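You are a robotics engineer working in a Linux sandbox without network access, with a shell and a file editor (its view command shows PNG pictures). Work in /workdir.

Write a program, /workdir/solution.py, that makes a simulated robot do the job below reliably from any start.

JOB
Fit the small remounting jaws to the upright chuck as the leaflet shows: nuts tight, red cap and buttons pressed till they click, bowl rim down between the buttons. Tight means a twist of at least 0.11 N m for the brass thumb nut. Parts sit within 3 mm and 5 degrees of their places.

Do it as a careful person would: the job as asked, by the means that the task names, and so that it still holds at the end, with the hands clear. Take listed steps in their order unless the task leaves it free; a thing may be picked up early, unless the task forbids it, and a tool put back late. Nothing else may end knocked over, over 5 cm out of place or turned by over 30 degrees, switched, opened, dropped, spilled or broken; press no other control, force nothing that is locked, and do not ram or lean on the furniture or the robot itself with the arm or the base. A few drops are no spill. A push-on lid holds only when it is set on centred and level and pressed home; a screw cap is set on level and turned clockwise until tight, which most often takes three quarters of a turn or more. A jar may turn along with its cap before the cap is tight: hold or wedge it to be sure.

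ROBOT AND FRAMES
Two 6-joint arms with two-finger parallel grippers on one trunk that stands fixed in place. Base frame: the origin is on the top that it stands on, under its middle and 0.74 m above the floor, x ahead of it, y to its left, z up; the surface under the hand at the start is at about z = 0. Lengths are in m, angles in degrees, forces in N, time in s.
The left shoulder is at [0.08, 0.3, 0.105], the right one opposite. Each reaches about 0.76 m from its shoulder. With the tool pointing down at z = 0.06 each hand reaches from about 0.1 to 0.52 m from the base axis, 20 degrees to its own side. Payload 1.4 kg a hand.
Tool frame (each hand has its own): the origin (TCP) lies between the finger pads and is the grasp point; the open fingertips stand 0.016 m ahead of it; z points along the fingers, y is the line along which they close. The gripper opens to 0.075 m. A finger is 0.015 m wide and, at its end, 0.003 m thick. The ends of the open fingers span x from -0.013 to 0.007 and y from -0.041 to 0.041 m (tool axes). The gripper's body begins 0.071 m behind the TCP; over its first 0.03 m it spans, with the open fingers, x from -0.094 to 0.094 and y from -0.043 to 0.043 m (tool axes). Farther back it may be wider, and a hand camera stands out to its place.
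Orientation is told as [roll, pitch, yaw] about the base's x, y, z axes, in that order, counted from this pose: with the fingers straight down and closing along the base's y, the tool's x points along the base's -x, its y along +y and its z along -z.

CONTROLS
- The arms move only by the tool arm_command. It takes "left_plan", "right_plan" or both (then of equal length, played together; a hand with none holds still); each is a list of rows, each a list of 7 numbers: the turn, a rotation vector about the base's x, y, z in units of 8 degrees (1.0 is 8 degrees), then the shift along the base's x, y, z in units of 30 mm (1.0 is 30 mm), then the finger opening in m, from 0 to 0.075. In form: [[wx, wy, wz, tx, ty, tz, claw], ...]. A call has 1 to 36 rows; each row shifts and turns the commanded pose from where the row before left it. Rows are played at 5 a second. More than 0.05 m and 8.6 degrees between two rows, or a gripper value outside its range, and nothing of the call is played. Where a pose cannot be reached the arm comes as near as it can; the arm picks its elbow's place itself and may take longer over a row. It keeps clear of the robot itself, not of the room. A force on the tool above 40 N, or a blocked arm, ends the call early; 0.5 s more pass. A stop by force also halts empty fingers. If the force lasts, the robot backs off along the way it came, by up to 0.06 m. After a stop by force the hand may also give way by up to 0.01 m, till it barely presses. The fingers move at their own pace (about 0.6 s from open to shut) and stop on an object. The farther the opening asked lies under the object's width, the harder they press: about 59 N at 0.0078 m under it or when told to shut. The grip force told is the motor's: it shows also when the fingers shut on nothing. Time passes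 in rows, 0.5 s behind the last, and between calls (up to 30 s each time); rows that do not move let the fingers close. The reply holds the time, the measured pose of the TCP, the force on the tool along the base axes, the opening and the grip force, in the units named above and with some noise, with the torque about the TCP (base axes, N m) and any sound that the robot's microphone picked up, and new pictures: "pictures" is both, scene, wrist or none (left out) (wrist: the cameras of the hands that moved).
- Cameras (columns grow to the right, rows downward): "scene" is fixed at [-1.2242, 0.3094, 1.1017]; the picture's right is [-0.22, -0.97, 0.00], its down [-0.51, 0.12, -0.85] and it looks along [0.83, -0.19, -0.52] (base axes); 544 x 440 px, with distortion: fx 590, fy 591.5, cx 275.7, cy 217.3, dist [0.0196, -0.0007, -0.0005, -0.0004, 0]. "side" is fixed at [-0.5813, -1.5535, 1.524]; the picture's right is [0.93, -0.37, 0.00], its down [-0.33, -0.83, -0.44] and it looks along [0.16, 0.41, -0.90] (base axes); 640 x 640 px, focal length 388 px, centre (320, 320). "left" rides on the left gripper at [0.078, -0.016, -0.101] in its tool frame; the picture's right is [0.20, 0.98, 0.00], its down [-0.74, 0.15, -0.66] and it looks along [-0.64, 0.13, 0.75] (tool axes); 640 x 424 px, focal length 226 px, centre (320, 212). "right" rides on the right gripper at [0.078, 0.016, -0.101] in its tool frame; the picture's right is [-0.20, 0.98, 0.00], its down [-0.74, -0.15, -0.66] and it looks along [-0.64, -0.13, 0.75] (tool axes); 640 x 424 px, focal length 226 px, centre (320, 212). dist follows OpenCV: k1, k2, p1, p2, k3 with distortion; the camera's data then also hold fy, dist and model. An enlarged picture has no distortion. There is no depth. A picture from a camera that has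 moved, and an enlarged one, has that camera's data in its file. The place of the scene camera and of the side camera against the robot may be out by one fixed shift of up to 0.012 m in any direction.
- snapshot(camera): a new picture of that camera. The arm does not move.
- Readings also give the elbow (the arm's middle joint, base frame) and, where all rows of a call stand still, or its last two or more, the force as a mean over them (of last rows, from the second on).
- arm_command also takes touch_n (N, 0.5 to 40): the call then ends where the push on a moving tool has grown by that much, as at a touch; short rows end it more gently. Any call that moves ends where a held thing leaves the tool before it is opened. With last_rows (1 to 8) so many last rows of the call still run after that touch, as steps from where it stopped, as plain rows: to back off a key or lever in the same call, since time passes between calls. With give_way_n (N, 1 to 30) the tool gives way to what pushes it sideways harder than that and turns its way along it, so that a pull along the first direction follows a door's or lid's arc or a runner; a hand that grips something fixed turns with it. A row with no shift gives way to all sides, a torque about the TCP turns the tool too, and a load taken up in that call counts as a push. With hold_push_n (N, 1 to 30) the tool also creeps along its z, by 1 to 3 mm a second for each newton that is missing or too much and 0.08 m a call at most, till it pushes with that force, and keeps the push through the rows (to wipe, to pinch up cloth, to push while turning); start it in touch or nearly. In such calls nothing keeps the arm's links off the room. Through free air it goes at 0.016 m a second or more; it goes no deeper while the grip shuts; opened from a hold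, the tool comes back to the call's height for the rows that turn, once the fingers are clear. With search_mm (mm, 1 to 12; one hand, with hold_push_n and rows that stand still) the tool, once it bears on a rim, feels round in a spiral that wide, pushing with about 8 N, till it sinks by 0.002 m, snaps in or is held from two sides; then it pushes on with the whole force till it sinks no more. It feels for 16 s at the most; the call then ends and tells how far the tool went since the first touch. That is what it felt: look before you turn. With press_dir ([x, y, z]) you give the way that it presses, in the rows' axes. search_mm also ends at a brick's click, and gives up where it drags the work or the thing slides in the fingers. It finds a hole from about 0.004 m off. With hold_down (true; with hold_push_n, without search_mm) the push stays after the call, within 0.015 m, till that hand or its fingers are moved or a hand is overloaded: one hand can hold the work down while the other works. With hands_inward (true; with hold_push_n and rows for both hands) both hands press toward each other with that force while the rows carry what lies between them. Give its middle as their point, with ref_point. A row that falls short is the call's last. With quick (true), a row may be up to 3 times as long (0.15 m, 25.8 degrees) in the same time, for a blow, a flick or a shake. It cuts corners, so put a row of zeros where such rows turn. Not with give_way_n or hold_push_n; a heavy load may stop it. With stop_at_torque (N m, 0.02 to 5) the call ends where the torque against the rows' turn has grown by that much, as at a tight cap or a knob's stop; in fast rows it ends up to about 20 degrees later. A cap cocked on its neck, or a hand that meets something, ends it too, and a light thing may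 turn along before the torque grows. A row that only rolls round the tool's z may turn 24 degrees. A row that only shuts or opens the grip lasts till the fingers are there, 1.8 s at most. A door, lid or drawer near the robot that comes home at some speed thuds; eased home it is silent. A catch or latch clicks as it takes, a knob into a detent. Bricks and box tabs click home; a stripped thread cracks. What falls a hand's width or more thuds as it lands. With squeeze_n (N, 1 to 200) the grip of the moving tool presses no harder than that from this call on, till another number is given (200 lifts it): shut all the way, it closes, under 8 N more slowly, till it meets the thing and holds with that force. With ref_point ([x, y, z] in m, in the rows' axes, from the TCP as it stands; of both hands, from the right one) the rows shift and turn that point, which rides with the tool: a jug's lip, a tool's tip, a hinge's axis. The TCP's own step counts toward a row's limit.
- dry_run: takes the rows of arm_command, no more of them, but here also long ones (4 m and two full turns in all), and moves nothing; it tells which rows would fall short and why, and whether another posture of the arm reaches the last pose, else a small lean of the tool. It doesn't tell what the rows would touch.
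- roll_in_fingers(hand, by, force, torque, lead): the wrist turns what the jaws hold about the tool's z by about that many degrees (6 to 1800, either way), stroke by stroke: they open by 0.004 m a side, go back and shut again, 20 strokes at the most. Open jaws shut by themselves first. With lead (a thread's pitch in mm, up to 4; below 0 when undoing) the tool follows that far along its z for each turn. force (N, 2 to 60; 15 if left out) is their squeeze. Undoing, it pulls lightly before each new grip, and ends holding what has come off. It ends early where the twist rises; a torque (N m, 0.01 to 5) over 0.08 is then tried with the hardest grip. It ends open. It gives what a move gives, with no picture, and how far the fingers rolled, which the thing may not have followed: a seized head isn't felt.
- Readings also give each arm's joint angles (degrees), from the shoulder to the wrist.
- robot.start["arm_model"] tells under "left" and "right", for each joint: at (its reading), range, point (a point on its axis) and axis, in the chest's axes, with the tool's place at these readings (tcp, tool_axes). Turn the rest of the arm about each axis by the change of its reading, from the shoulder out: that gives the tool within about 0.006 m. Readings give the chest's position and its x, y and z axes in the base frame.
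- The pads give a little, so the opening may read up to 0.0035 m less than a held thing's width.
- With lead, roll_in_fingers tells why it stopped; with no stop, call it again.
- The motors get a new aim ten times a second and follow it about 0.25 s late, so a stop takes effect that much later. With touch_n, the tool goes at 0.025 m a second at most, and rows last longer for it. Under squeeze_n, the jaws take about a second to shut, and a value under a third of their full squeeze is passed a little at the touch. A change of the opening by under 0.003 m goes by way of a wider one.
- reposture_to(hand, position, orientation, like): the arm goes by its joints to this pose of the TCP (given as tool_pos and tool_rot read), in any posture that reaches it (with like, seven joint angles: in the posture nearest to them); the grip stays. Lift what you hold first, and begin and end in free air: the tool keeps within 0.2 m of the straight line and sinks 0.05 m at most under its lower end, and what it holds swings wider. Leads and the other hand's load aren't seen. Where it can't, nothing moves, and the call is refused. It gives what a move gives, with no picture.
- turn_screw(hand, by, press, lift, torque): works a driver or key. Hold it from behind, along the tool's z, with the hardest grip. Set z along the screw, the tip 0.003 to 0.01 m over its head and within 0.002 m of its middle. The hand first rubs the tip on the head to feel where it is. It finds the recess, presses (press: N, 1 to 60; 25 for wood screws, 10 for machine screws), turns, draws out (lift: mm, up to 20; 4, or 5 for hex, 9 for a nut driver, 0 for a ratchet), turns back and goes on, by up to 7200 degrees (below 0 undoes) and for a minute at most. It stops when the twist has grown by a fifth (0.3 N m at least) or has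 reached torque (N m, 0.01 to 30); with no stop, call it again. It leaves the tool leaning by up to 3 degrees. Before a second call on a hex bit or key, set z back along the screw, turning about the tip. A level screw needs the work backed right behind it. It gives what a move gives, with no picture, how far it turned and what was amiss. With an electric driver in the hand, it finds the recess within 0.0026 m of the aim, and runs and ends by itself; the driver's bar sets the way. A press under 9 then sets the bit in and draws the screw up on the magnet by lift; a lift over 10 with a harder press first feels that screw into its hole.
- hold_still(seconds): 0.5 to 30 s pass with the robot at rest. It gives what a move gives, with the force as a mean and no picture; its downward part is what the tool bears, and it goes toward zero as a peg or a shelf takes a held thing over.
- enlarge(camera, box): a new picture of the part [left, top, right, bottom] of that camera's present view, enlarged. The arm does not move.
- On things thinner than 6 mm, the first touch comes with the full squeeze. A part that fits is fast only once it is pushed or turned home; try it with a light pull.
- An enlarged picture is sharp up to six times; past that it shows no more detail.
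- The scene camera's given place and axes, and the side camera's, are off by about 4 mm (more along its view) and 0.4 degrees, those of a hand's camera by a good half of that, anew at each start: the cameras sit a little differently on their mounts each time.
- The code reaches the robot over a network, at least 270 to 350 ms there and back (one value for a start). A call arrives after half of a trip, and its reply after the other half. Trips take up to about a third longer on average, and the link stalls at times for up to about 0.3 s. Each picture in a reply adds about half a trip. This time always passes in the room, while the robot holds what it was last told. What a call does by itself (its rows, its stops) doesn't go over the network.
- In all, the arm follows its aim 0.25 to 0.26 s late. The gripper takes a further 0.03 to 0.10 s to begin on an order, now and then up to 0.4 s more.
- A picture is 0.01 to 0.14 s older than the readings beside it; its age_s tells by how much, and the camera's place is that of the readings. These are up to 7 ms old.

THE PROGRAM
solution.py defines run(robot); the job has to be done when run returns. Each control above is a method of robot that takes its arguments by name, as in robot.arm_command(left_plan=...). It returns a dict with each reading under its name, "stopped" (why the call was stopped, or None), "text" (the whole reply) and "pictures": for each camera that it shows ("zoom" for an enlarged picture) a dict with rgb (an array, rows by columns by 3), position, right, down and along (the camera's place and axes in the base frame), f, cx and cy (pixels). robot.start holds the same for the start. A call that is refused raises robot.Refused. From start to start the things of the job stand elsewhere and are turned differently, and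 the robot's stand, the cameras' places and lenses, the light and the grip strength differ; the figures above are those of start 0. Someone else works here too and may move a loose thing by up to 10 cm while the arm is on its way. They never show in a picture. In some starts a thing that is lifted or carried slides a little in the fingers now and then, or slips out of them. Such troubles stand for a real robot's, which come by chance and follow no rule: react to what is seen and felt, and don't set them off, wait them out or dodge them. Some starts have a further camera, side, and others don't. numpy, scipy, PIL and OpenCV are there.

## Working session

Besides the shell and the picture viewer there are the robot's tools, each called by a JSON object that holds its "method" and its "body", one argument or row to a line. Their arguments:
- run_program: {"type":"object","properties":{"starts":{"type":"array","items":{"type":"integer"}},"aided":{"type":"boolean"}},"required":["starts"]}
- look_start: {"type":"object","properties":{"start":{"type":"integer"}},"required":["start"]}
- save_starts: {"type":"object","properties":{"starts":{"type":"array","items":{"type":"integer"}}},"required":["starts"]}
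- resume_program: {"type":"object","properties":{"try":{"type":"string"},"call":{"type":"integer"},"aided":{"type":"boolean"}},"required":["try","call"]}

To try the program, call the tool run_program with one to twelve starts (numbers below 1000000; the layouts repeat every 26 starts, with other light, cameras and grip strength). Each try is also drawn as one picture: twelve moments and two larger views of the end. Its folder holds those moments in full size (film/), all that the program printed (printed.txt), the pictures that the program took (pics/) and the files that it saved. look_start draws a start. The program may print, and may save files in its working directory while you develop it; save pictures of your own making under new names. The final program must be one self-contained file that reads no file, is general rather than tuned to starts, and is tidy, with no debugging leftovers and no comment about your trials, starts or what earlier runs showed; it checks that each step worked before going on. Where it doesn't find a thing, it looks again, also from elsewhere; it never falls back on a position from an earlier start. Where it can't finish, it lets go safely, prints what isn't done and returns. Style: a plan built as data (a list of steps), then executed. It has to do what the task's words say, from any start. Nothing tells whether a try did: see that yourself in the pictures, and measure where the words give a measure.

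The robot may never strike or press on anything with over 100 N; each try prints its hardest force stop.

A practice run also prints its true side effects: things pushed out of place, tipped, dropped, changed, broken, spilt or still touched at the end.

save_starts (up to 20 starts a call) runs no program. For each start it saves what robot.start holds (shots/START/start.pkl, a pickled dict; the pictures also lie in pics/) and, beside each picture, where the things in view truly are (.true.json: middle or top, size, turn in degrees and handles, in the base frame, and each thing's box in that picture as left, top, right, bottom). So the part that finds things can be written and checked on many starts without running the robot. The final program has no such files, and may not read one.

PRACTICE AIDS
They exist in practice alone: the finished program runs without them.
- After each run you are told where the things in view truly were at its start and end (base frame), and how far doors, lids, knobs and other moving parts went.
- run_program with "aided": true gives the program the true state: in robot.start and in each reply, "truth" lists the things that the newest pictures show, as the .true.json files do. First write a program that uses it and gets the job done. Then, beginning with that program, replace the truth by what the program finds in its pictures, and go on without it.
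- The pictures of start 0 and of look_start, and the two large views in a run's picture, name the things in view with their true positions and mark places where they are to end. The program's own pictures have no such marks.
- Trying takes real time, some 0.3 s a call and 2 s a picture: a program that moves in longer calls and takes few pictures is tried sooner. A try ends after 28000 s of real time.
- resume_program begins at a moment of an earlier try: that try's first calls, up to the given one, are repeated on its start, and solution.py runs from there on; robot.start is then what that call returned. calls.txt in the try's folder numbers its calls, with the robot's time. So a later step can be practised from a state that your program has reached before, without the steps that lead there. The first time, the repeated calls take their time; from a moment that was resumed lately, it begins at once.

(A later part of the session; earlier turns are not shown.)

```bash
cd /workdir && cat src/e_world.py src/f_routes.py
```

```text
# ---------------------------------------------------------------- what stands where

STOCK = {BOARD: 1, QUARTER: 4, BOWL: 1, CHUCK: 1, CAP: 1, NUT: 4, BUTTON: 8}
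SMALL = (CAP, NUT, BUTTON)
TURNS = {BOARD: np.arange(0, 180, 10) * DEG, QUARTER: np.arange(0, 360, 12) * DEG}
SIGHT = sizes(0.12, 0.12)
REACH = 0.68


class World:
    def __init__(self, robot):
        self.errors = Errors()
        self.hands = [Hand(robot, name, self.errors) for name in HANDS]
        self.things = []
        self.fitted = []
        self.holes = []
        self.last_seen = {}
        self.table = Grid(10 * MM)
        low, high = (extreme([hand.read[:2, 3] for hand in self.hands], axis=0) for extreme in (np.min, np.max))
        x, y, _ = np.moveaxis(self.table.points(), -1, 0)
        self.table.values[(x < high[0] + 0.03) & (y > low[1] - 0.08) & (y < high[1] + 0.08)] = 1

    def all_of(self, shape):
        return [thing for thing in self.things if thing.shape is shape]

    @property
    def chuck(self):
        return self.all_of(CHUCK)[0]

    def missing(self, shape):
        known = self.things + self.fitted + [hand.held for hand in self.hands if hand.held]
        return STOCK[shape] - sum(thing.shape is shape for thing in known)

    @staticmethod
    def on(board, thing):
        local = carry(inv(board.pose), thing.centre)
        return thing is not board and local[2] > BOARD_TOP and all(abs(local[:2]) < board.shape.points.max(0)[:2])

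    def with_parts(self, thing):
        """The thing, and for the chuck all that is fitted to it."""
        return [thing] + [part.within(thing.pose) for part in self.fitted if thing.shape is CHUCK]

    def everything(self, but=None):
        return [piece for thing in self.things if thing is not but for piece in self.with_parts(thing)]

    def around(self, hand, thing):
        """All that may hide the thing from this hand's camera."""
        eye = hand.camera[:3, 3]
        between = np.linspace(eye, thing.centre, 8)
        size = np.ptp(thing.shape.points[:, 1]) / 2 + 0.04 * (thing.shape is CHUCK) + 0.02
        return hand.body() + [other for other in self.everything(but=thing)
                              if apart(between, other.centre).min() < size + np.ptp(other.shape.points[:, 1]) / 2]

    def relief(self, but=None, plus=()):
        bases = [Thing(CHUCK_BASE, shift(*chuck.pose[:2, 3])) for chuck in self.all_of(CHUCK)]
        return Grid(2 * MM).pile(self.everything(but) + bases + list(plus))

    def unknown(self):
        """How deep each cell lies in the area where no table has been seen, and where a wall may stand."""
        free = (self.table.values > 0) | (Grid(self.table.cell).pile(self.everything()).values > 0)
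        free |= ndimage.binary_closing(free, iterations=4)
        depth = Grid(self.table.cell)
        depth.values = ndimage.distance_transform_edt(~free) * depth.cell
        return depth

    def add(self, thing, doubt):
        self.things.append(thing)
        self.errors.add(thing, doubt)

    def remove(self, thing):
        self.last_seen[thing.shape] = thing.centre
        self.things.remove(thing)
        self.errors.remove(thing)

    def look(self, hand, thing, stray=0.0, least=0.5, fewest=20):
        """Fits the thing in the hand's picture, which corrects the places of both. It may have strayed that far."""
        hand.see()
        errors, camera, pivot = self.errors, hand.camera, shift(*thing.centre)
        pieces, others, entries = self.with_parts(thing), self.around(hand, thing), errors.entries(thing)
        turns = thing.shape in TURNS or thing.shape is CHUCK or lean(thing.pose) > 20 * DEG
        errors.loosen(entries, np.array([0, 0, stray / 0.1 * turns, stray, stray, 0]))
        effect = np.zeros((6, len(errors.state)))
        effect[:, hand.entries] = -lever(thing.centre - hand.tool[:3, 3]) @ hand.effect(hand.read)
        effect[:, entries] = np.eye(6)

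        def expected():
            return effect @ errors.spread @ effect.T + np.diag(SIGHT ** 2)

        prior, found = expected(), NO_FIT
        doubt = np.sqrt(np.diag(prior))
        if doubt[3:5].max() < 1.5 * MM:
            found = fit(hand.pictures, camera, pieces, others, pivot, prior, FINE_REACHES)
        if found.quality < least + 0.1:
            count = min(int(doubt[2] / DEG), 18) * turns
            start = scan(hand.pictures[0], camera, pieces, others, pivot,
                         np.clip(3 * doubt[3:5].max(), 10 * MM, 24 * MM), 2 * MM, np.arange(-count, count + 1) * 2.5 * DEG)
            surprise = np.maximum(norm(start[3:]) / 2 - doubt[3:5].max(), 0) * np.array([0, 0, 0, 1, 1, 1])
            wide = prior + np.diag(surprise ** 2)
            second = fit(hand.pictures, camera, pieces, others, pivot, wide, (5, 4) + FINE_REACHES, start)
            if second.quality > max(found.quality + 0.05, least):
                errors.loosen(hand.entries[-6:], surprise)
                prior, found = expected(), second
        if found.quality < least or found.count < fewest:
            return False
        errors.learn(effect, prior, found)
        for known in self.things:
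            entries, pivot = errors.entries(known), shift(*known.centre)
            known.pose = pivot @ twist(errors.state[entries]) @ inv(pivot) @ known.pose
            errors.state[entries] = 0
        return True

    def measure(self, hand, part, doubt):
        """Fits one part of those on the chuck by itself, after a look at the whole chuck."""
        frame = self.chuck.pose
        thing = part.within(frame)
        others = hand.body() + [other.within(frame) for other in self.fitted if other is not part]
        pivot = thing.pose @ shift(*part.shape.middle)
        found = fit(hand.pictures, hand.camera, [thing], others, pivot, np.diag(doubt ** 2), FINE_REACHES)
        if found.quality > 0.5 and found.count >= 15:
            part.pose = inv(frame) @ pivot @ twist(found.change) @ inv(pivot) @ thing.pose
        return found.quality > 0.5 and found.count >= 15

    def in_view(self, hand, thing):
        camera = hand.camera
        ahead = thing.centre - camera[:3, 3]
        return (0.03 < ahead @ camera[:3, 2] and norm(ahead) < 0.42
                and hand.pictures[0].inside(hand.pictures[0].project(camera, thing.centre), 10))

    def take_bearings(self, hand):
        """Fits the large things that show in the hand's picture."""
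        hand.see()
        for thing in [t for t in self.things if t.shape not in SMALL and self.in_view(hand, t)]:
            self.look(hand, thing, least=0.6)

    def find(self, hand, shape):
        """Seeks in the hand's picture the things of this shape that are missing."""
        picture = hand.pictures[0]
        alike = likeness(picture.tints() - hand.green, shape.tint)
        floor = Grid(3 * MM if shape in SMALL else 6 * MM)
        floor.pile(self.all_of(BOARD) if shape in SMALL else [])
        places = (floor.points() + floor.values[..., None] * [0, 0, 1]).reshape(-1, 3)
        places = places[(apart(places, hand.camera[:3, 3]) < 0.35)
                        & np.any([apart(places, h.foot) < REACH for h in self.hands], axis=0)]
        if shape in (BUTTON, CAP):
            places = places[places[:, 2] > 0]
        rest = shift(-shape.middle[0], 0, CHUCK_TOP * (shape is CHUCK))
        similar = [thing for thing in self.everything() if norm(thing.shape.tint - shape.tint) < 0.3]
        blind = picture.cover(hand.camera, hand.body() + similar)
        seen_from, misses = hand.camera, 0
        for pose in blots(picture, seen_from, alike, blind, Thing(shape, rest), places, TURNS.get(shape, np.zeros(1))):
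            correction = hand.camera @ inv(seen_from)
            x, y, _ = carry(correction, pose[:3, 3])
            thing = Thing(shape, level(x, y, pose[2, 3], heading(correction @ pose)) @ rest)
            if any(apart(other.centre, thing.centre) < 0.6 * np.ptp(shape.points[:, 0]) for other in self.all_of(shape)):
                continue
            yaw = 30 if shape is CHUCK else 6 if shape in TURNS else 0.01
            self.add(thing, sizes([0.15, 0.15, yaw], [4, 4, 0.3] if shape in SMALL else [8, 8, 0.3]))
            whole = len(thing.edges(hand.camera[:3, 3]).points)
            if not self.look(hand, thing, least=0.55, fewest=whole * (0.65 if shape is BOARD else 0.45)):
                self.errors.remove(self.things.pop())
                misses += 1
            if misses == 4 or self.missing(shape) == 0:
                break

    def take_stock(self, hand):
        """Learns what it can from the hand's picture: missing things, and where there is bare table."""
        hand.see()
        picture = hand.pictures[0]
        if hand.green is None:
            hand.green = table_tint(picture)
        if hand.green is None:
            return
        self.take_bearings(hand)
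        for shape in STOCK:
            if self.missing(shape) > 0 and (shape not in SMALL or self.all_of(BOARD)):
                self.find(hand, shape)
        camera, points = hand.camera, self.table.points()
        pixels = picture.project(camera, points)
        shown = picture.inside(pixels) & (norm(points - camera[:3, 3], axis=-1) < 0.5)
        shown &= (points - camera[:3, 3]) @ camera[:3, 2] > 0.03
        tints = picture.sample(pixels, picture.tints()) - hand.green
        self.table.values[shown & (norm(tints[..., :2], axis=-1) < 0.09)] = 1
# ---------------------------------------------------------------- which hand takes what, and how

def grips(low, tilts=(-15, -5, 5, 12, 20, 27, 34, 41)):
    """Tool poses round a part's axis, leaning by these angles, with the fingertips at this height in mm."""
    on_axis = np.array([-2, 0, 5])
    poses = [turn(1, -tilt * DEG) @ DOWN @ shift(*(-on_axis * MM)) for tilt in tilts]
    return np.array([raised(T, low * MM - carry(T, np.array(FINGER_TIP) * MM)[:, 2].min()) for T in poses])


# width: between the pads; entry: how high over its seat a part first touches;
# lead: the point that has to meet its mate; push: the presses in N that seat it.
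Handling = namedtuple("Handling", "width grips spins entry lead push clicks")
ALL_ROUND = np.array([turn(2, a * DEG) for a in range(0, 360, 15)])
ACROSS_QUARTER = np.vstack([turn(2, a * DEG) @ shift(63 * MM) @ turn(2, side * DEG) @ grips(2)
                            for a in (0, -22, 22) for side in (90, -90)])
HANDLING = {
    CAP: Handling(13 * MM, grips(7), ALL_ROUND, 8 * MM, (0, 0, -8 * MM), (8, 13, 19, 26), True),
    QUARTER: Handling(59 * MM, ACROSS_QUARTER, np.eye(4)[None], STUD_HEIGHT, (STUD_RADIUS, 0, 0), (), False),
    NUT: Handling(21 * MM, grips(5), ALL_ROUND, STUD_HEIGHT - PLY, (0, 0, 0), (), False),
    BUTTON: Handling(17 * MM, grips(4), ALL_ROUND, 10 * MM, (0, 0, -10 * MM), (8, 13, 19, 26), True),
    BOWL: Handling(43 * MM, grips(56), ALL_ROUND, 16 * MM, (0, 0, 0), (), False),
}
GRIP_ROOM, RELEASE_ROOM = 16 * MM, 9 * MM
NEVER = 200.0


class Place:
    """Where a part is to go: a pose on a thing, or on a part that is fitted to it."""

    def __init__(self, pose, thing=None, part=None):
        self.within, self.thing, self.part = pose, thing, part

    @property
    def pose(self):
        frames = [owner.pose for owner in (self.thing, self.part) if owner]
        return np.linalg.multi_dot([np.eye(4)] + frames + [self.within])


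Route = namedtuple("Route", "hand thing grip place")


class Planner:
    """Weighs tool poses by reach, by room for the gripper and by how well the camera sees."""

    def __init__(self, world):
        self.world, self.relief, self.unknown = world, world.relief(), world.unknown()

    def costs(self, hand, poses, opening, rise, push=0):
        q = hand.rough_angles(poses)
        room = np.minimum(joint_room(q), joint_room(hand.rough_angles(raised(poses, rise)))) / DEG
        cost, within = np.full(room.shape, NEVER), room > 1
        poses, q, room = poses[within], q[within], room[within]
        points = carry(poses, hand_points(opening))
        sunk = np.maximum(self.relief.at(points) - points[..., 2], 0).max(-1, initial=0) / MM
        astray = self.unknown.at(points).max(-1, initial=0) / MM
        tilt = np.arctan2(-poses[:, 2, 0], -poses[:, 2, 2]) / DEG
        overhang = -0.24 * np.sin(q[:, 1:4].sum(1)) - 0.044 * np.cos(q[:, 5])
        short = np.maximum(q[:, 3] + push * overhang / JOINT_STIFFNESS[3] - JOINT_HIGH[3], 0) / DEG
        cost[within] = (np.maximum(7 - room, 0) + 25 * sunk + 0.3 * astray + ((tilt - 8) / 14) ** 2
                        + (q[:, 5] / (80 * DEG)) ** 2 + short)
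        return np.minimum(cost, NEVER)

    def taking(self, hand, thing):
        """The cost of each spin and grip for taking the thing."""
        how = HANDLING[thing.shape]
        return self.costs(hand, thing.pose @ how.spins[:, None] @ how.grips, min(how.width + GRIP_ROOM, WIDE_OPEN), 12 * MM)

    def putting(self, hand, shape, place, held=None):
        """The cost of each spin and grip for putting a part in its place."""
        how = HANDLING[shape]
        poses = place.pose @ how.spins[:, None] @ (how.grips if held is None else inv(held.pose)[None])
        return self.costs(hand, poses, how.width + RELEASE_ROOM, how.entry + 7 * MM, 12 * how.clicks)

    def table(self, shape, things, places):
        """The cost for each thing, place, hand and grip."""
        hands = self.world.hands
        takes = np.array([[self.taking(hand, thing).min(0) for hand in hands] for thing in things])
        puts = np.array([[self.putting(hand, shape, place).min(0) for hand in hands] for place in places])
        return np.minimum(takes[:, None] + puts + (shape is QUARTER) * abs(HANDLING[shape].grips[:, 1, 3]) / 0.02, NEVER)

    def route_of(self, thing, place, costs):
        index, grip = np.unravel_index(costs.argmin(), costs.shape)
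        hand, how = self.world.hands[index], HANDLING[thing.shape]
        return Route(hand, thing, how.spins[self.taking(hand, thing)[:, grip].argmin()] @ how.grips[grip], place)

    def outlook(self, thing, seat, things, seats):
        """What the other parts would cost once this one is in this seat."""
        things, seats = [t for t in things if t is not thing], [s for s in seats if s is not seat]
        if not things:
            return 0.0
        later = Planner(self.world)
        later.relief = self.world.relief(but=thing, plus=[Thing(thing.shape, seat.pose)])
        best = later.table(thing.shape, things, seats).min((2, 3))
        return best[linear_sum_assignment(best)].sum()

    def route(self, shape, seats):
        """The move to a seat that leaves the other parts easiest, or else a move to a stopover."""
        things = self.world.all_of(shape)
        costs = self.table(shape, things, seats)
        best = costs.min((2, 3))
        pairs = np.ndindex(best.shape) if shape is QUARTER else zip(*linear_sum_assignment(best))
        totals = {(i, j): best[i, j] + self.outlook(things[i], seats[j], things, seats)
                  + 30 * apart(things[i].centre, self.world.chuck.centre) for i, j in pairs if best[i, j] < NEVER}
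        if totals:
            i, j = min(totals, key=totals.get)
            return self.route_of(things[i], seats[j], costs[i, j])
        stops = self.stopovers(shape)
        if stops:
            onward = self.table(shape, [Thing(shape, stop.pose) for stop in stops], seats).min((1, 2, 3))
            costs = self.table(shape, things, stops) + onward[:, None, None]
            i, j = np.unravel_index(costs.argmin(), costs.shape)[:2]
            if costs.min() < NEVER:
                return self.route_of(things[i], stops[j], costs[i, j])
        raise Trouble(f"no hand can bring a {shape.name} to its place")

    def stopovers(self, shape):
        """Places where a part can be put down to be taken anew: the holes in the board, or bare table."""
        world = self.world
        if HANDLING[shape].clicks:
            return [hole for kind, hole in world.holes if kind is shape and hole.thing in world.things
                    and all(apart(thing.centre, hole.pose[:3, 3]) > 10 * MM for thing in world.all_of(shape))]
        taken = Grid(self.unknown.cell)
        points = taken.points()
        bare = (self.relief.at(points) == 0) & (self.unknown.values == 0)
        bare &= np.all([apart(points, hand.foot) > 0.1 for hand in world.hands], axis=0) & (points[..., 0] > 0.08)
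        room = ndimage.distance_transform_edt(bare) * taken.cell
        spots = points[::4, ::4][room[::4, ::4] > np.ptp(shape.points[:, 1]) / 2 + 15 * MM]
        spots = spots[np.argsort(np.max([apart(spots, hand.foot) for hand in world.hands], axis=0))[:8]]
        return [Place(level(*spot, yaw) @ shift(-shape.middle[0])) for spot in spots
                for yaw in (np.arange(0, 360, 45) * DEG if shape is QUARTER else [0])]

    def stroke(self, pose):
        """The hand, the grip and the run of spins that turn a nut at this pose farthest clockwise."""
        spins = np.array([turn(2, -a * DEG) for a in np.arange(0, 720, 7.5)])
        how, options = HANDLING[NUT], []
        for hand in self.world.hands:
            costs = self.costs(hand, pose @ spins[:, None] @ how.grips, how.width + GRIP_ROOM, 4 * MM)
            for grip, column in zip(how.grips, costs.T):
                runs, count = ndimage.label(column < 20)
                for run in (runs == i + 1 for i in range(count)):
                    options.append((1 / (1 + column[run].mean() / 6) * run.sum(), hand, spins[run] @ grip))
        if not options:
            raise Trouble("no hand can turn a nut")
        return max(options, key=lambda option: option[0])[1:]

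    def view(self, point, side):
        """A hand and a pose from which its camera sees the point, from the given side if it can."""
        looks = np.array([turn(1, -tilt * DEG) @ DOWN @ shift(-35 * MM, 0, -0.14) for tilt in (0, 15, 30, 45)])
        poses = shift(*point) @ ALL_ROUND[:, None] @ looks
        costs = np.array([self.costs(hand, poses, WIDE_OPEN, 0) + 4 * abs(hand.rough_angles(poses)[..., 5] - side)
                          for hand in self.world.hands])
        index, spin, look = np.unravel_index(costs.argmin(), costs.shape)
        return (self.world.hands[index], poses[spin, look]) if costs.min() < NEVER else (None, None)
```

```bash
cd /workdir && cat src/g_skills.py src/h_plan.py x/dev.py x/e1.py build.sh
```

```text
# ---------------------------------------------------------------- what the hands do

SURVEY = {"left": [[-25, 12, -17, -16, 0, 9], [3, -9, -5, -15, -5, 91], [-14, -14, 5, -11, -4, 110],
                   [-46, -14, 6, -12, -3, 42]],
          "right": [[-6, -7, -3, -9, 3, -61], [37, -22, 3, -11, 7, -87], [43, -17, 16, -8, 0, 8],
                    [-13, -19, 17, -8, 1, -23]]}
PARKED = np.array([0, -42, 18, -10, 0, 0]) * DEG
PECKS = np.array([[0, 0], [0, 0], [1, 0], [-1, 0], [0, 1], [0, -1], [2, 0], [-2, 0]]) * 0.9 * MM
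TIGHT = 0.2


class Fitter:
    def __init__(self, robot):
        self.world = World(robot)

    # -- getting about

    def lifted(self, hand, pose, floor):
        """The pose raised till hand and load are above the floor, leaning outward as far as the arm then needs."""
        points = hand_points(hand.claw)
        if hand.held:
            points = np.vstack([points, carry(hand.held.pose, hand.held.shape.points)])
        outward = np.cross(unit((pose[:3, 3] - hand.foot) * [1, 1, 0]), [0, 0, 1])
        options = [moved(pose, np.r_[outward * pitch * DEG, 0, 0, 0]) for pitch in range(0, 48, 3)]
        options = np.array([raised(T, max(floor - carry(T, points)[:, 2].min(), 0)) for T in options])
        return options[np.minimum(joint_room(hand.rough_angles(options)), DEG).argmax()]

    def way(self, hand, pose):
        """Aims that lead up, over everything on the table and down to the pose."""
        floor = max(self.world.relief().values.max(), CHUCK_TOP + STUD_HEIGHT) + 22 * MM
        start, end = (self.lifted(hand, T, floor) for T in (hand.tool, pose))
        middle = tool_pose(hand.foot, hand.rough_angles(np.array([start, end])).mean(0))
        middle[:3, 3] = (start[:3, 3] + end[:3, 3]) / 2
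        if apart(middle[:3, 3], hand.foot) < 0.2:
            middle[:2, 3] = hand.foot[:2] + 0.2 * unit(middle[:2, 3] - hand.foot[:2])
        start, middle, end, pose = map(hand.reading_at, (start, self.lifted(hand, middle, floor), end, pose))
        return (hand.line(hand.aim, start, 25 * MM) + [start] + hand.swing(start, middle) + hand.swing(middle, end)
                + [end] + hand.line(end, pose, 25 * MM))

    def park(self, hand):
        if abs(hand.q - PARKED).max() > 10 * DEG:
            hand.play(self.way(hand, tool_pose(hand.foot, PARKED)))

    def travel(self, hand, pose, settle=True):
        """Clears the other hand away, goes to the pose and takes a picture there."""
        for other in self.world.hands:
            if other is not hand:
                self.park(other)
        aims = self.way(hand, pose)
        if settle:
            hand.settle(aims, pictures="wrist")
        else:
            hand.play(aims + aims[-1:] * 2, pictures="wrist")

    def hover(self, hand, pose, height):
        self.travel(hand, self.lifted(hand, raised(pose, height), 0))

    def rise(self, hand, height, **options):
        hand.steer(hand.straight(self.lifted(hand, raised(hand.tool, height), 0)), **options)

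    # -- finding things

    def survey(self):
        world = self.world
        for hand in world.hands:
            hand.set_camera()
            world.take_stock(hand)
        for hand in world.hands:
            for angles in SURVEY[hand.name]:
                self.travel(hand, tool_pose(hand.foot, np.array(angles) * DEG), settle=False)
                world.take_stock(hand)
        for shape in STOCK:
            self.search(shape)

    def search(self, shape):
        """Looks round till no part of this shape is missing: where one was last known, then all over."""
        world = self.world
        spots = [world.last_seen[shape]] if shape in world.last_seen else []
        spots += [board.centre for board in world.all_of(BOARD) if shape in SMALL]
        wishes = [(spot, side * DEG) for spot in spots for side in (0, 80, -80)]
        wishes += [(np.array([x, y, 0]), 0) for x in (0.2, 0.45) for y in (-0.45, -0.25, 0, 0.25)]
        for spot, side in wishes:
            if world.missing(shape) <= 0:
                return
            hand, pose = Planner(world).view(spot, side)
            if hand and not hand.held:
                hand.claw = WIDE_OPEN
                self.travel(hand, pose, settle=False)
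                world.take_stock(hand)
        if world.missing(shape) > 0:
            raise Trouble(f"a {shape.name} is nowhere to be seen")

    def sight(self, hand, thing, stray):
        """Fits a loose thing and what stands round it. What is not where it was is forgotten."""
        world = self.world
        hand.see(carry(thing.pose, thing.shape.points))
        boards = [board for board in world.all_of(BOARD) if world.on(board, thing)]
        lost = [board for board in boards if not world.look(hand, board, stray / 2)]
        if not world.look(hand, thing, stray):
            for gone in {thing, *lost, *(t for board in lost for t in world.things if world.on(board, t))}:
                world.remove(gone)
            world.take_stock(hand)
            raise Trouble(f"a {thing.shape.name} is not where it was")
        near = [t for t in world.things if t.shape in SMALL and t is not thing and world.in_view(hand, t)]
        for other in sorted(near, key=lambda t: apart(t.centre, thing.centre))[:4 * bool(boards)]:
            world.look(hand, other, 0.1 * MM, least=0.65)

    # -- taking and putting

    def pick(self, hand, thing, grip):
        world, how = self.world, HANDLING[thing.shape]
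        planned = thing.pose
        hand.claw = min(how.width + GRIP_ROOM, WIDE_OPEN)
        self.hover(hand, thing.pose @ grip, 30 * MM)
        self.sight(hand, thing, 2 * MM)
        if norm(gap(planned @ grip, thing.pose @ grip) / sizes(8, 20)) > 1:
            raise Trouble(f"a {thing.shape.name} has been moved")
        for _ in range(3):
            hand.steer(hand.straight(thing.pose @ grip))
            if norm(gap(hand.tool, thing.pose @ grip) / sizes(3, [2, 2, 1])) < 1:
                break
        hand.grip(0, squeeze_n=200, pictures="wrist")
        if abs(hand.opening - how.width) > 4 * MM:
            raise Trouble(f"the fingers missed a {thing.shape.name}")
        self.sight(hand, thing, 1 * MM)
        hand.held_first = inv(hand.tool) @ thing.pose
        hand.held = Thing(thing.shape, hand.held_first)
        world.holes += [(thing.shape, Place(inv(board.pose) @ thing.pose, board))
                        for board in world.all_of(BOARD) if how.clicks and world.on(board, thing)]
        world.remove(thing)
        self.rise(hand, 18 * MM)

    def take_aim(self, hand, place):
        """Fits the held part and what it is to go on, in one picture."""
        world, shape = self.world, hand.held.shape
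        near = shape.middle + box((-22, 22), (-22, 22), (-10, 10))
        hand.see(np.vstack([carry(hand.tool @ hand.held.pose, shape.points), carry(shift(*place.pose[:3, 3]), near)]))
        if not hand.check_hold():
            raise Trouble(f"a {shape.name} has left the fingers")
        if place.thing and not world.look(hand, place.thing, least=0.4):
            raise Trouble(f"the {place.thing.shape.name} doesn't show as it should")
        if place.part:
            world.measure(hand, place.part, sizes([0.1, 0.1, 0.2], [0.2, 0.2, 0.1]))

    def line_up(self, hand, place, spin, offset):
        """Turns the wrist till the shoulder alone would bring the part onto its mate. Gives the shoulder's turn."""
        how = HANDLING[hand.held.shape]
        for tries_left in range(4, -1, -1):
            self.take_aim(hand, place)
            seat, part = place.pose @ spin, hand.tool @ hand.held.pose
            lead, mouth = carry(part, how.lead), carry(raised(seat, how.entry), how.lead)
            J = lever(lead - hand.tool[:3, 3]) @ jacobian(hand.foot, hand.q)
            shoulder = (mouth[2] - lead[2]) / J[5, 1]
            aside = carry(turn(2, hand.q[0]), [*offset, 0])
            miss = np.r_[gap(seat, part)[2], (lead + J[3:, 1] * shoulder - mouth - aside)[:2]]
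            used = slice(0 if len(how.spins) == 1 else 1, 3)
            if not tries_left or norm((miss / [0.7 * DEG, 0.45 * MM, 0.45 * MM])[used]) < 1:
                return np.eye(6)[1] * (shoulder - 3 * MM / J[5, 1])
            turns = np.linalg.solve(J[2:5][used, 3:6 - used.start], miss[used])
            hand.steer([hand.q - np.r_[0, 0, 0, turns, 0][:6]], pictures="wrist")

    def put(self, hand, place):
        """Brings the held part into its place, lets go and checks it. Gives the part if it sits there."""
        shape, how = hand.held.shape, HANDLING[hand.held.shape]
        costs = Planner(self.world).putting(hand, shape, place, hand.held)
        spin = how.spins[costs.argmin()]

        def over(height):
            return raised(place.pose @ spin, height) @ inv(hand.held.pose)

        def height():
            return carry(inv(place.pose @ spin) @ hand.tool @ hand.held.pose, how.lead)[2] - how.lead[2]

        self.hover(hand, over(how.entry), 18 * MM)
        self.take_aim(hand, place)
        for offset in PECKS:
            hand.steer(hand.straight(over(how.entry + 5 * MM)), pictures="wrist")
            dip = self.line_up(hand, place, spin, offset)
            hand.drive([hand.q + dip * share for share in (0.4, 0.7, 1)])
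            heard = hand.press(hand.angles_at(over(0)), 3)["text"]
            if height() < (how.entry - 3 * MM if how.clicks else 3.5 * MM):
                break
            hand.relax()
        else:
            raise Trouble(f"a {shape.name} doesn't go into its place")
        for force in how.push if place.thing is self.world.chuck else ():
            if not clicked(heard):
                heard = hand.press(hand.angles_at(over(0)), force)["text"]
        hand.relax()
        hand.grip(min(how.width + RELEASE_ROOM, WIDE_OPEN))
        hand.held = None
        self.rise(hand, 30 * MM, pictures="wrist")
        return clicked(heard) or not how.clicks

    def tighten(self, nut):
        world, how = self.world, HANDLING[NUT]
        place = Place(np.eye(4), world.chuck, nut)
        hand, stroke = Planner(world).stroke(place.pose)
        hand.claw = how.width + GRIP_ROOM
        self.hover(hand, place.pose @ stroke[0], 25 * MM)
        world.look(hand, world.chuck, least=0.4)
        hand.steer(hand.straight(place.pose @ stroke[0]))
        for _ in range(30):
            path = [hand.angles_at(place.pose @ grip) for grip in stroke]
            hand.grip(0, squeeze_n=25)
            try:
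                hand.drive(path[1:], stop_at_torque=TIGHT)
            except Trouble:
                break
            hand.grip(how.width + GRIP_ROOM)
            hand.steer(path[-2::-1])
        hand.grip(how.width + GRIP_ROOM)
        self.rise(hand, 30 * MM, pictures="wrist")

    # -- the steps of the job

    def fit_parts(self, shape, seats):
        world, troubles = self.world, 0
        seats, route = list(seats), None
        while seats:
            try:
                if not any(hand.held for hand in world.hands):
                    self.search(shape)
                    route = Planner(world).route(shape, seats)
                    self.pick(*route[:3])
                hand, place = route.hand, route.place
                self.put(hand, place)
                if place in seats:
                    part = Thing(shape, inv(world.chuck.pose) @ place.pose)
                    world.fitted.append(part)
                    hand.see(carry(place.pose, shape.points))
                    world.measure(hand, part, sizes(3, 1))
                    seats.remove(place)
                    if shape is NUT:
                        part.pose = place.within
                        self.tighten(part)
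                else:
                    world.add(Thing(shape, place.pose), sizes([0.2, 0.2, 1], [1.5, 1.5, 0.3]))
            except Trouble as trouble:
                troubles += 1
                print("Trying again:", trouble)
                if troubles > 6:
                    raise
                self.recover()

    def recover(self):
        for hand in self.world.hands:
            if hand.held and hand.opening < HANDLING[hand.held.shape].width - 5 * MM:
                self.world.last_seen[hand.held.shape] = hand.tool[:3, 3] * [1, 1, 0]
                hand.held = None
            if not hand.held and hand.claw == 0:
                hand.grip(min(hand.opening + RELEASE_ROOM, WIDE_OPEN))


def clicked(text):
    return any(sound in line for line in text.splitlines() if "heard" in line for sound in ("snap", "click"))
# ---------------------------------------------------------------- the job

STUDS = [turn(2, a * DEG) for a in (0, 90, 180, 270)]


def on_chuck(poses):
    return lambda world: [Place(pose, world.chuck) for pose in poses]


def on_quarters(poses):
    return lambda world: [Place(pose, world.chuck, part) for part in world.fitted if part.shape is QUARTER
                          for pose in poses]


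Step = namedtuple("Step", "words shape seats")
PLAN = [
    Step("press the red cap into the bore", CAP, on_chuck([shift(z=-BORE_DEPTH)])),
    Step("set the four quarters on their studs and pins", QUARTER, on_chuck(STUDS)),
    Step("screw the four thumb nuts tight", NUT, on_chuck([stud @ shift(STUD_RADIUS, 0, PLY) for stud in STUDS])),
    Step("press the eight buttons into the outermost holes", BUTTON,
         on_quarters([turn(2, side * BUTTON_ANGLE) @ shift(BUTTON_RADIUS, 0, PLY) for side in (1, -1)])),
    Step("set the bowl rim down between the buttons", BOWL, on_chuck([shift(z=PLY)])),
]


def run(robot):
    fitter = Fitter(robot)
    to_do = list(PLAN)
    try:
        fitter.survey()
        while to_do:
            fitter.fit_parts(to_do[0].shape, to_do[0].seats(fitter.world))
            to_do.pop(0)
    except (Trouble, robot.Refused) as trouble:
        print(f"Gave up: {trouble}. Not done:", "; ".join(step.words for step in to_do))
    for hand in fitter.world.hands:
        fitter.park(hand)


# ======== development wrapper (never part of the final program)
import pickle as _pk, time as _tm, sys as _sys, os as _os, functools as _ft
from PIL import Image as _Im
np.set_printoptions(precision=2,suppress=True,linewidth=200)
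U=np.r_[[DEG]*3,[MM]*3]
class D: t=0;calls=0;robot=None;fit=None;n=0;t0=_tm.time();fitter=None;f=open('log.txt','w');reply=None;verbose=True;pics=0
def L(*a):
    print('%6.1f #%d'%(D.t,D.calls),*a,file=D.f,flush=True)
class Rob:
    def __init__(s,r): s.r=r;s.start=r.start;s.Refused=r.Refused
    def __getattr__(s,n):
        f=getattr(s.r,n)
        def g(**k):
            D.calls+=1;r=f(**k);D.t=r.get('t',D.t);D.pics+=len(r.get('pictures',{}))
            if 't' in r: D.reply=r
            ex=[l for l in r['text'].split('\n') if l.strip() and not any(l.startswith(p) for p in('t:','left','right','chest','head'))]
            if ex and n not in('enlarge','snapshot'): L('   <<',ex)
            return r
        return g
_SH={id(v):k for k,v in list(globals().items()) if isinstance(v,Shape)}
def dump(name,obj):
    def enc(o,seen):
        if id(o) in seen: return ('ref',id(o))
        if isinstance(o,Shape): return ('shape',_SH[id(o)])
        if isinstance(o,Rob): return ('robot',)
        if isinstance(o,list): return ('list',[enc(v,seen) for v in o])
        if isinstance(o,tuple): return ('tuple',[enc(v,seen) for v in o])
        if isinstance(o,dict): return ('dict',[(enc(k,seen),enc(v,seen)) for k,v in o.items()])
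        if type(o).__name__ in globals() and hasattr(o,'__dict__'):
            seen[id(o)]=o;d=dict(o.__dict__)
            if isinstance(o,Picture): d['rgb']=d['rgb'].astype(np.float16)
            return ('obj',type(o).__name__,id(o),[(k,enc(v,seen)) for k,v in d.items()])
        return ('raw',o)
    _pk.dump(enc(obj,{}),open(name,'wb'))
def load(name,robot=None):
    seen={}
    def dec(e):
        k=e[0]
        if k=='ref': return seen[e[1]]
        if k=='shape': return globals()[e[1]]
        if k=='robot': return robot
        if k=='list': return [dec(v) for v in e[1]]
        if k=='tuple': return tuple(dec(v) for v in e[1])
        if k=='dict': return {dec(a):dec(b) for a,b in e[1]}
        if k=='obj':
            o=seen[e[2]]=object.__new__(globals()[e[1]])
            for a,v in e[3]: o.__dict__[a]=dec(v)
            if e[1]=='Picture': o.rgb=o.rgb.astype(np.float32)
            return o
        return e[1]
    return dec(_pk.load(open(name,'rb')))
def shot(h,tag):
    w=D.fitter.world
    if not h.pictures: return
    ims=[]
    for p in (h.pictures[0],h.pictures[-1]):
        im=np.clip(p.rgb,0,255).astype(np.uint8).copy()
        th=[t for t in w.everything() if norm(t.centre-h.tool[:3,3])<.25]+h.body()[3:]
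        if th:
            e,_=visible_edges(h.camera,th,h.body()[:3])
            for u in p.project(h.camera,e.points):
                if p.inside(u): im[int(round(u[1])):int(round(u[1]))+1+(p.f>300),int(round(u[0])):int(round(u[0]))+1+(p.f>300)]=(255,0,255)
        ims.append(cv2.resize(im,(640,424)) if im.shape[:2]!=(424,640) else im)
    _Im.fromarray(np.hstack(ims)).save('m%04d_%s.jpg'%(D.calls,tag),quality=90)
_fit0=fit
def fit(*a,**k):
    D.fit=f=_fit0(*a,**k);return f
def F(): return 'q%.2f n%d'%(D.fit.quality,D.fit.count),D.fit.change/U
def hook(cls,name):
    def deco(f):
        old=getattr(cls,name)
        setattr(cls,name,lambda *a,**k:f(old,*a,**k))
    return deco
@hook(World,'look')
def _(old,w,h,t,*a,**k):
    r=old(w,h,t,*a,**k)
    if 'fewest' not in k and (t.shape not in SMALL or k.get('least')!=.65): L('  look',h.name[0],t.shape.name,r,*F())
    elif 'fewest' in k and r: L('  found',t.shape.name,(t.centre/MM).round(),*F())
    return r
@hook(World,'measure')
def _(old,w,h,p,*a,**k):
    r=old(w,h,p,*a,**k);L('  measure',p.shape.name,r,*F());return r
@hook(Hand,'check_hold')
def _(old,h):
    r=old(h);L('  hold',r,*F(),'op',h.opening);return r
@hook(Hand,'press')
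def _(old,h,q,f,**k):
    r=old(h,q,f,**k);L('  press',f,'F',r.get(h.name+'_mean force'),'off',gap(D.place.pose,h.tool@h.held.pose)[[0,1,3,4,5]]/U[[0,1,3,4,5]] if h.held else h.tool[:3,3]/MM);return r
@hook(Fitter,'take_aim')
def _(old,s,h,pl):
    D.place=pl
    try: old(s,h,pl)
    except Trouble: shot(h,'aimfail');dump('aim%04d.pkl'%D.calls,s);raise
    how=HANDLING[h.held.shape];P=h.tool@h.held.pose
    L('  aim tip',(carry(P,how.lead)-carry(pl.pose,how.lead))/MM,'lean %.1f'%(lean(P)/DEG))
@hook(Fitter,'line_up')
def _(old,s,h,*a):
    r=old(s,h,*a);shot(h,'lined');
    if D.verbose: dump('lined%04d.pkl'%D.calls,s)
    return r
@hook(Fitter,'pick')
def _(old,s,h,t,g):
    T=t.pose@g;L('PICK',h.name,t.shape.name,(t.centre/MM).round(),'tilt %.0f'%(np.arctan2(-T[2,0],-T[2,2])/DEG),'q',(h.angles_at(T)/DEG).round(),'real %.0f'%(_tm.time()-D.t0))
    try: old(s,h,t,g)
    except Trouble: shot(h,'pickfail');dump('pick%04d.pkl'%D.calls,s);raise
    L('  held',gap(inv(g),h.held.pose)/U,'op',h.opening)
@hook(Fitter,'put')
def _(old,s,h,pl):
    L('PUT',h.name,(pl.pose[:3,3]/MM).round());D.place=pl;r=old(s,h,pl);L('  put ->',r);return r
@hook(Fitter,'recover')
def _(old,s):
    L('TROUBLE',_sys.exc_info()[1]);return old(s)
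@hook(Fitter,'fit_parts')
def _(old,s,shape,seats):
    L('STEP',shape.name);dump('step_%s_%d.pkl'%(shape.name,D.calls),s);return old(s,shape,seats)
@hook(Fitter,'__init__')
def _(old,s,r):
    old(s,r);D.fitter=s
_run=run
def run(robot):
    try: _run(Rob(robot))
    finally: L('END real %.0f s, pictures %d'%(_tm.time()-D.t0,D.pics))
# short experiment: one quarter, its nut, its two buttons
@hook(Hand,'drive')
def _(old,h,path,**k):
    try: return old(h,path,**k)
    finally:
        if 'stop_at_torque' in k: r=D.reply;L('  stroke lag',(path[-1]-h.q)/DEG,'z %.1f'%(h.tool[2,3]/MM),'M',r[h.name+'_moment'],'F',r[h.name+'_force'],'op',h.opening)
def run(robot):
    f=Fitter(Rob(robot));w=f.world;f.survey();c=w.chuck
    st=min(STUDS,key=lambda T:apart(carry(c.pose@T,[.06,0,0]),np.array([0.1,0,0])))
    q=min(w.all_of(QUARTER),key=lambda t:apart(t.centre,w.hands[1].foot))
    def one(shape,place):
        Planner.outlook=lambda *a:0
        f.fit_parts(shape,[place])
    one(QUARTER,Place(st,c))
    one(NUT,Place(st@shift(STUD_RADIUS,0,PLY),c))
    for h in w.hands:
        if h.pictures: shot(h,'nut')
    w.fitted[0].pose=st
    for p in PLAN[3].seats(w): one(BUTTON,p)
    for h in w.hands:
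        if h.pictures: shot(h,'button')
    L('END real %.0f s, pictures %d'%(_tm.time()-D.t0,D.pics))
#!/bin/bash
# usage: build.sh extra files...
cd /workdir; cat src/[a-h]_*.py "$@" > solution.py; python3 -m py_compile solution.py
```

```bash
cd /workdir && ls runs/015_start6 | head -50; cat runs/015_start6/log.txt | head -120; grep -n -i "reach" runs/015_start6/calls.txt | head; head -c 1500 runs/015_start6/calls.txt
```

```text
calls.txt
film
film.png
lined0033.pkl
log.txt
m0033_lined.jpg
m0047_pickfail.jpg
m0048_pickfail.jpg
m0049_pickfail.jpg
m0050_pickfail.jpg
m0051_pickfail.jpg
pick0042.pkl
pick0045.pkl
pick0047.pkl
pick0048.pkl
pick0049.pkl
pick0050.pkl
pick0051.pkl
pics
printed.txt
solution.py
step_nut_39.pkl
step_quarter_12.pkl
   0.0 #1   found quarter [483.  80.   6.] q1.00 n182 [ -2.42   1.02   1.84 -11.75  15.     6.01]
   0.0 #1   found bowl [540. 298.  31.] q0.63 n101 [-0.17 -0.11 -0.34 20.52  5.49 -1.13]
   0.0 #2   found quarter [ 392. -282.    6.] q1.00 n182 [-0.69 -1.52  3.84 -3.84 -1.92 -1.99]
   0.0 #2   found quarter [ 493. -282.    6.] q1.00 n162 [-0.14 -0.52 13.58 -5.15  2.68  1.19]
  12.2 #4   look l quarter True q0.99 n180 [ -1.08   0.5   -0.29 -11.55  -4.85   1.28]
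  12.2 #4   look l bowl True q0.82 n131 [-0.32  0.32 -0.36  0.11 -0.42 -2.18]
  12.2 #4   found chuck [354. -62.  49.] q0.80 n155 [  0.02  -0.01   0.34 -13.66  -3.05   0.37]
  18.7 #5   look l bowl True q0.94 n151 [-0.13  0.02  0.06  1.5  -0.13 -1.46]
  22.6 #6   look l quarter True q0.99 n139 [ 0.03  0.08 -0.22 -1.76 -0.52 -0.09]
  22.6 #6   found board [241. 174.   9.] q1.00 n136 [0.06 0.22 3.02 3.34 7.06 2.74]
  22.6 #6   found cap [190. 107.  23.] q0.69 n54 [ 0.04 -0.05  0.04  0.73 -1.29 -0.24]
  22.6 #6   found nut [233. 233.  25.] q0.76 n71 [ 0.02  0.01 -0.01  0.94 -0.87  0.02]
  22.6 #6   found nut [207. 200.  25.] q0.77 n72 [ 0.01  0.02  0.    2.84 -1.42  0.01]
  22.6 #6   found nut [181. 166.  25.] q0.72 n68 [ 0.01  0.01 -0.01  1.51  1.11  0.  ]
  22.6 #6   found button [215. 141.  21.] q1.00 n44 [ 0.01  0.02 -0.02 -2.39  0.18 -0.06]
  22.6 #6   found button [241. 175.  21.] q1.00 n44 [ 0.01  0.02  0.   -0.91  0.84 -0.05]
  22.6 #6   found button [291. 242.  21.] q1.00 n44 [ 0.03  0.01  0.05 -1.24  2.03 -0.03]
  22.6 #6   found button [249. 116.  21.] q1.00 n44 [-0.03  0.01 -0.03 -1.79 -1.1   0.  ]
  22.6 #6   found button [325. 216.  21.] q1.00 n44 [ 0.03  0.01  0.02 -0.66  0.61 -0.03]
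  22.6 #6   found button [275. 149.  21.] q1.00 n44 [ 0.03 -0.01 -0.   -0.37 -0.5   0.  ]
  22.6 #6   found button [267. 208.  21.] q1.00 n44 [ 0.03  0.01  0.03 -2.58  1.43 -0.02]
  22.6 #6   found button [300. 183.  21.] q0.98 n43 [-0.01  0.01  0.   -2.    0.11  0.01]
  29.0 #7   look l chuck True q0.69 n135 [ 0.01  0.14 -0.19 -3.27 -0.22 -1.12]
  29.0 #7   look l board True q0.99 n143 [0.11 0.04 0.06 0.15 1.11 0.85]
  29.0 #7   found nut [258. 267.  25.] q0.67 n63 [ 0.   -0.02  0.02 -1.17  0.25  0.01]
  36.3 #9   look r quarter True q0.94 n171 [ 0.6  -0.84 -0.    6.88 -0.8   4.84]
  36.3 #9   look r quarter True q0.98 n178 [ 0.54  0.13  0.3  -0.19  0.9   0.08]
  36.3 #9   found quarter [ 227. -293.    6.] q0.92 n168 [0.05 0.01 3.27 1.51 0.84 0.09]
  40.1 #10   look r chuck True q0.73 n185 [ 1.3   0.73 -2.71 -6.61  2.69  1.73]
  44.9 #11   look r quarter True q0.96 n174 [ 0.39  0.23  0.3  -0.49  5.07 -1.09]
  44.9 #11   look r chuck True q0.61 n148 [-0.07 -0.18 -0.26  0.36 -2.8  -0.84]
  44.9 #11   look r quarter True q1.00 n102 [ 0.    0.06  0.15 -0.01 -0.78  0.22]
  49.4 #12   look r quarter True q0.97 n172 [-0.27  0.02 -0.06 -0.13 -1.62 -0.15]
  49.4 #12   look r quarter True q0.99 n166 [-0.1   0.02 -0.05 -0.11 -0.27 -0.57]
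  49.4 #12   look r quarter True q0.98 n160 [ 0.01 -0.01  0.04  0.05 -0.35 -0.17]
  49.4 #12 STEP quarter
  49.4 #12 PICK left quarter [474.  82.   6.] tilt 12 q [-25.  49. -31. -14.   9. 105.] real 43
  59.1 #15   look l quarter True q0.98 n179 [-0.    0.12  0.2  -0.37  1.68  1.12]
  64.3 #19   look l quarter True q0.98 n160 [-0.02 -0.09  0.09  1.19 -0.95  0.06]
  66.5 #20   held [ 0.01  0.11 -0.14 -0.38 -0.72  0.67] op 0.0579
  66.5 #20 PUT left [349. -64.  72.]
  76.2 #23   hold True q0.88 n144 [ 0.01 -0.05  0.03 -0.01 -0.09  0.02] op 0.0579
  76.2 #23   look l chuck True q0.78 n120 [ 0.09  0.33  0.21 -1.75  0.02  0.28]
  76.2 #23   aim tip [ 0.53  1.35 27.89] lean 0.7
  78.1 #25   hold True q0.87 n142 [ 0.01 -0.03  0.04 -0.03 -0.08  0.02] op 0.0579
  78.1 #25   look l chuck True q0.73 n113 [-0.06  0.09 -0.04 -0.42 -0.33  0.18]
  78.1 #25   aim tip [ 0.26  0.86 23.12] lean 0.2
  80.0 #27   hold True q0.86 n141 [ 0.02 -0.04  0.05 -0.05 -0.04 -0.  ] op 0.0579
  80.0 #27   look l chuck True q0.77 n120 [ 0.01  0.18  0.07 -0.01  0.25 -0.21]
  80.0 #27   aim tip [ 0.26 -0.52 22.74] lean 0.5
  81.8 #29   hold True q0.85 n139 [ 0.02 -0.05  0.02 -0.   -0.08  0.01] op 0.0579
  81.8 #29   look l chuck True q0.78 n122 [ 0.07  0.09  0.06 -0.05  0.37 -0.08]
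  81.8 #29   aim tip [-0.42  0.51 22.83] lean 0.2
  83.7 #31   hold True q0.83 n136 [-0.02 -0.03  0.09 -0.02 -0.04 -0.  ] op 0.0579
  83.7 #31   look l chuck True q0.77 n120 [ 0.08  0.02  0.09 -0.03  0.27 -0.08]
  83.7 #31   aim tip [ 1.29 -2.19 25.18] lean 1.0
  85.6 #33   hold True q0.84 n137 [-0.04 -0.04  0.08 -0.07  0.   -0.02] op 0.0579
  85.6 #33   look l chuck True q0.75 n116 [-0.02 -0.06  0.03  0.49  0.35  0.22]
  85.6 #33   aim tip [ 0.57  0.13 26.63] lean 0.6
  89.5 #35   press 3 F [1.31, -2.09, 3.51] off [ 0.6   0.32  0.84  0.15 -0.98]
  93.8 #38   put -> True
  93.8 #39   measure quarter True q0.82 n150 [ 0.39  3.44 -0.1  -1.31 -0.92 -1.45]
  93.8 #39 STEP nut
  93.8 #39 PICK left nut [182. 167.  25.] tilt 12 q [-45. -22.  51. -40.  -3.   3.] real 87
 100.4 #41   look l board True q0.96 n110 [ 0.17  0.19 -0.17  0.01 -0.03  0.57]
 100.4 #41   look l nut True q0.95 n89 [-0.08 -0.   -0.02 -0.93  0.68  0.57]
 102.4 #42 TROUBLE the left hand stopped: out of reach
 102.4 #42 PICK left nut [182. 168.  26.] tilt 12 q [-45. -22.  51. -40.  -3.   3.] real 94
 107.4 #44   look l board True q0.96 n109 [0.07 0.12 0.24 0.25 0.6  0.04]
 107.4 #44   look l nut True q0.96 n90 [-0.05 -0.    0.    0.11  0.22  0.33]
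 109.4 #45 TROUBLE the left hand stopped: out of reach
 109.4 #45 PICK right nut [181. 168.  26.] tilt 12 q [ 77.  49. -36. -27.  -0.  -4.] real 99
 117.5 #47 TROUBLE the right hand stopped: out of reach
 117.5 #47 PICK right nut [181. 168.  26.] tilt 12 q [ 77.  49. -36. -27.  -0.  -4.] real 106
 119.8 #48 TROUBLE the right hand stopped: out of reach
 119.8 #48 PICK right nut [181. 168.  26.] tilt 12 q [ 77.  49. -36. -27.  -0.  -4.] real 108
 122.1 #49 TROUBLE the right hand stopped: out of reach
 122.1 #49 PICK right nut [181. 168.  26.] tilt 12 q [ 77.  49. -36. -27.  -0.  -4.] real 110
 124.0 #50 TROUBLE the right hand stopped: out of reach
 124.0 #50 PICK right nut [181. 168.  26.] tilt 12 q [ 77.  49. -36. -27.  -0.  -4.] real 111
1 0.2 s enlarge
2 2.6 s enlarge
3 8.9 s arm_command
4 12.2 s arm_command
5 18.7 s arm_command
6 22.6 s arm_command
7 29.0 s arm_command
8 32.4 s arm_command
9 36.3 s arm_command
10 40.1 s arm_command
11 44.9 s arm_command
12 49.4 s arm_command
13 52.4 s arm_command
14 59.1 s arm_command
15 59.5 s enlarge
16 61.5 s arm_command
17 62.7 s arm_command
18 64.3 s arm_command
19 64.8 s enlarge
20 66.5 s arm_command
21 74.7 s arm_command
22 76.2 s arm_command
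23 76.6 s enlarge
24 78.1 s arm_command
25 78.5 s enlarge
26 80.0 s arm_command
27 80.4 s enlarge
28 81.8 s arm_command
29 82.3 s enlarge
30 83.7 s arm_command
31 84.2 s enlarge
32 85.6 s arm_command
33 86.0 s enlarge
34 87.9 s arm_command
35 89.5 s arm_command
36 90.5 s arm_command
37 92.2 s arm_command
38 93.8 s arm_command
39 94.4 s enlarge
40 100.4 s arm_command
41 100.9 s enlarge
42 102.4 s arm_command
43 107.4 s arm_command
44 107.9 s enlarge
45 109.4 s arm_command
46 113.1 s arm_command
47 117.5 s arm_command
48 119.8 s arm_command
49 122.1 s arm_command
50 124.0 s arm_command
51 126.2 s arm_command
```

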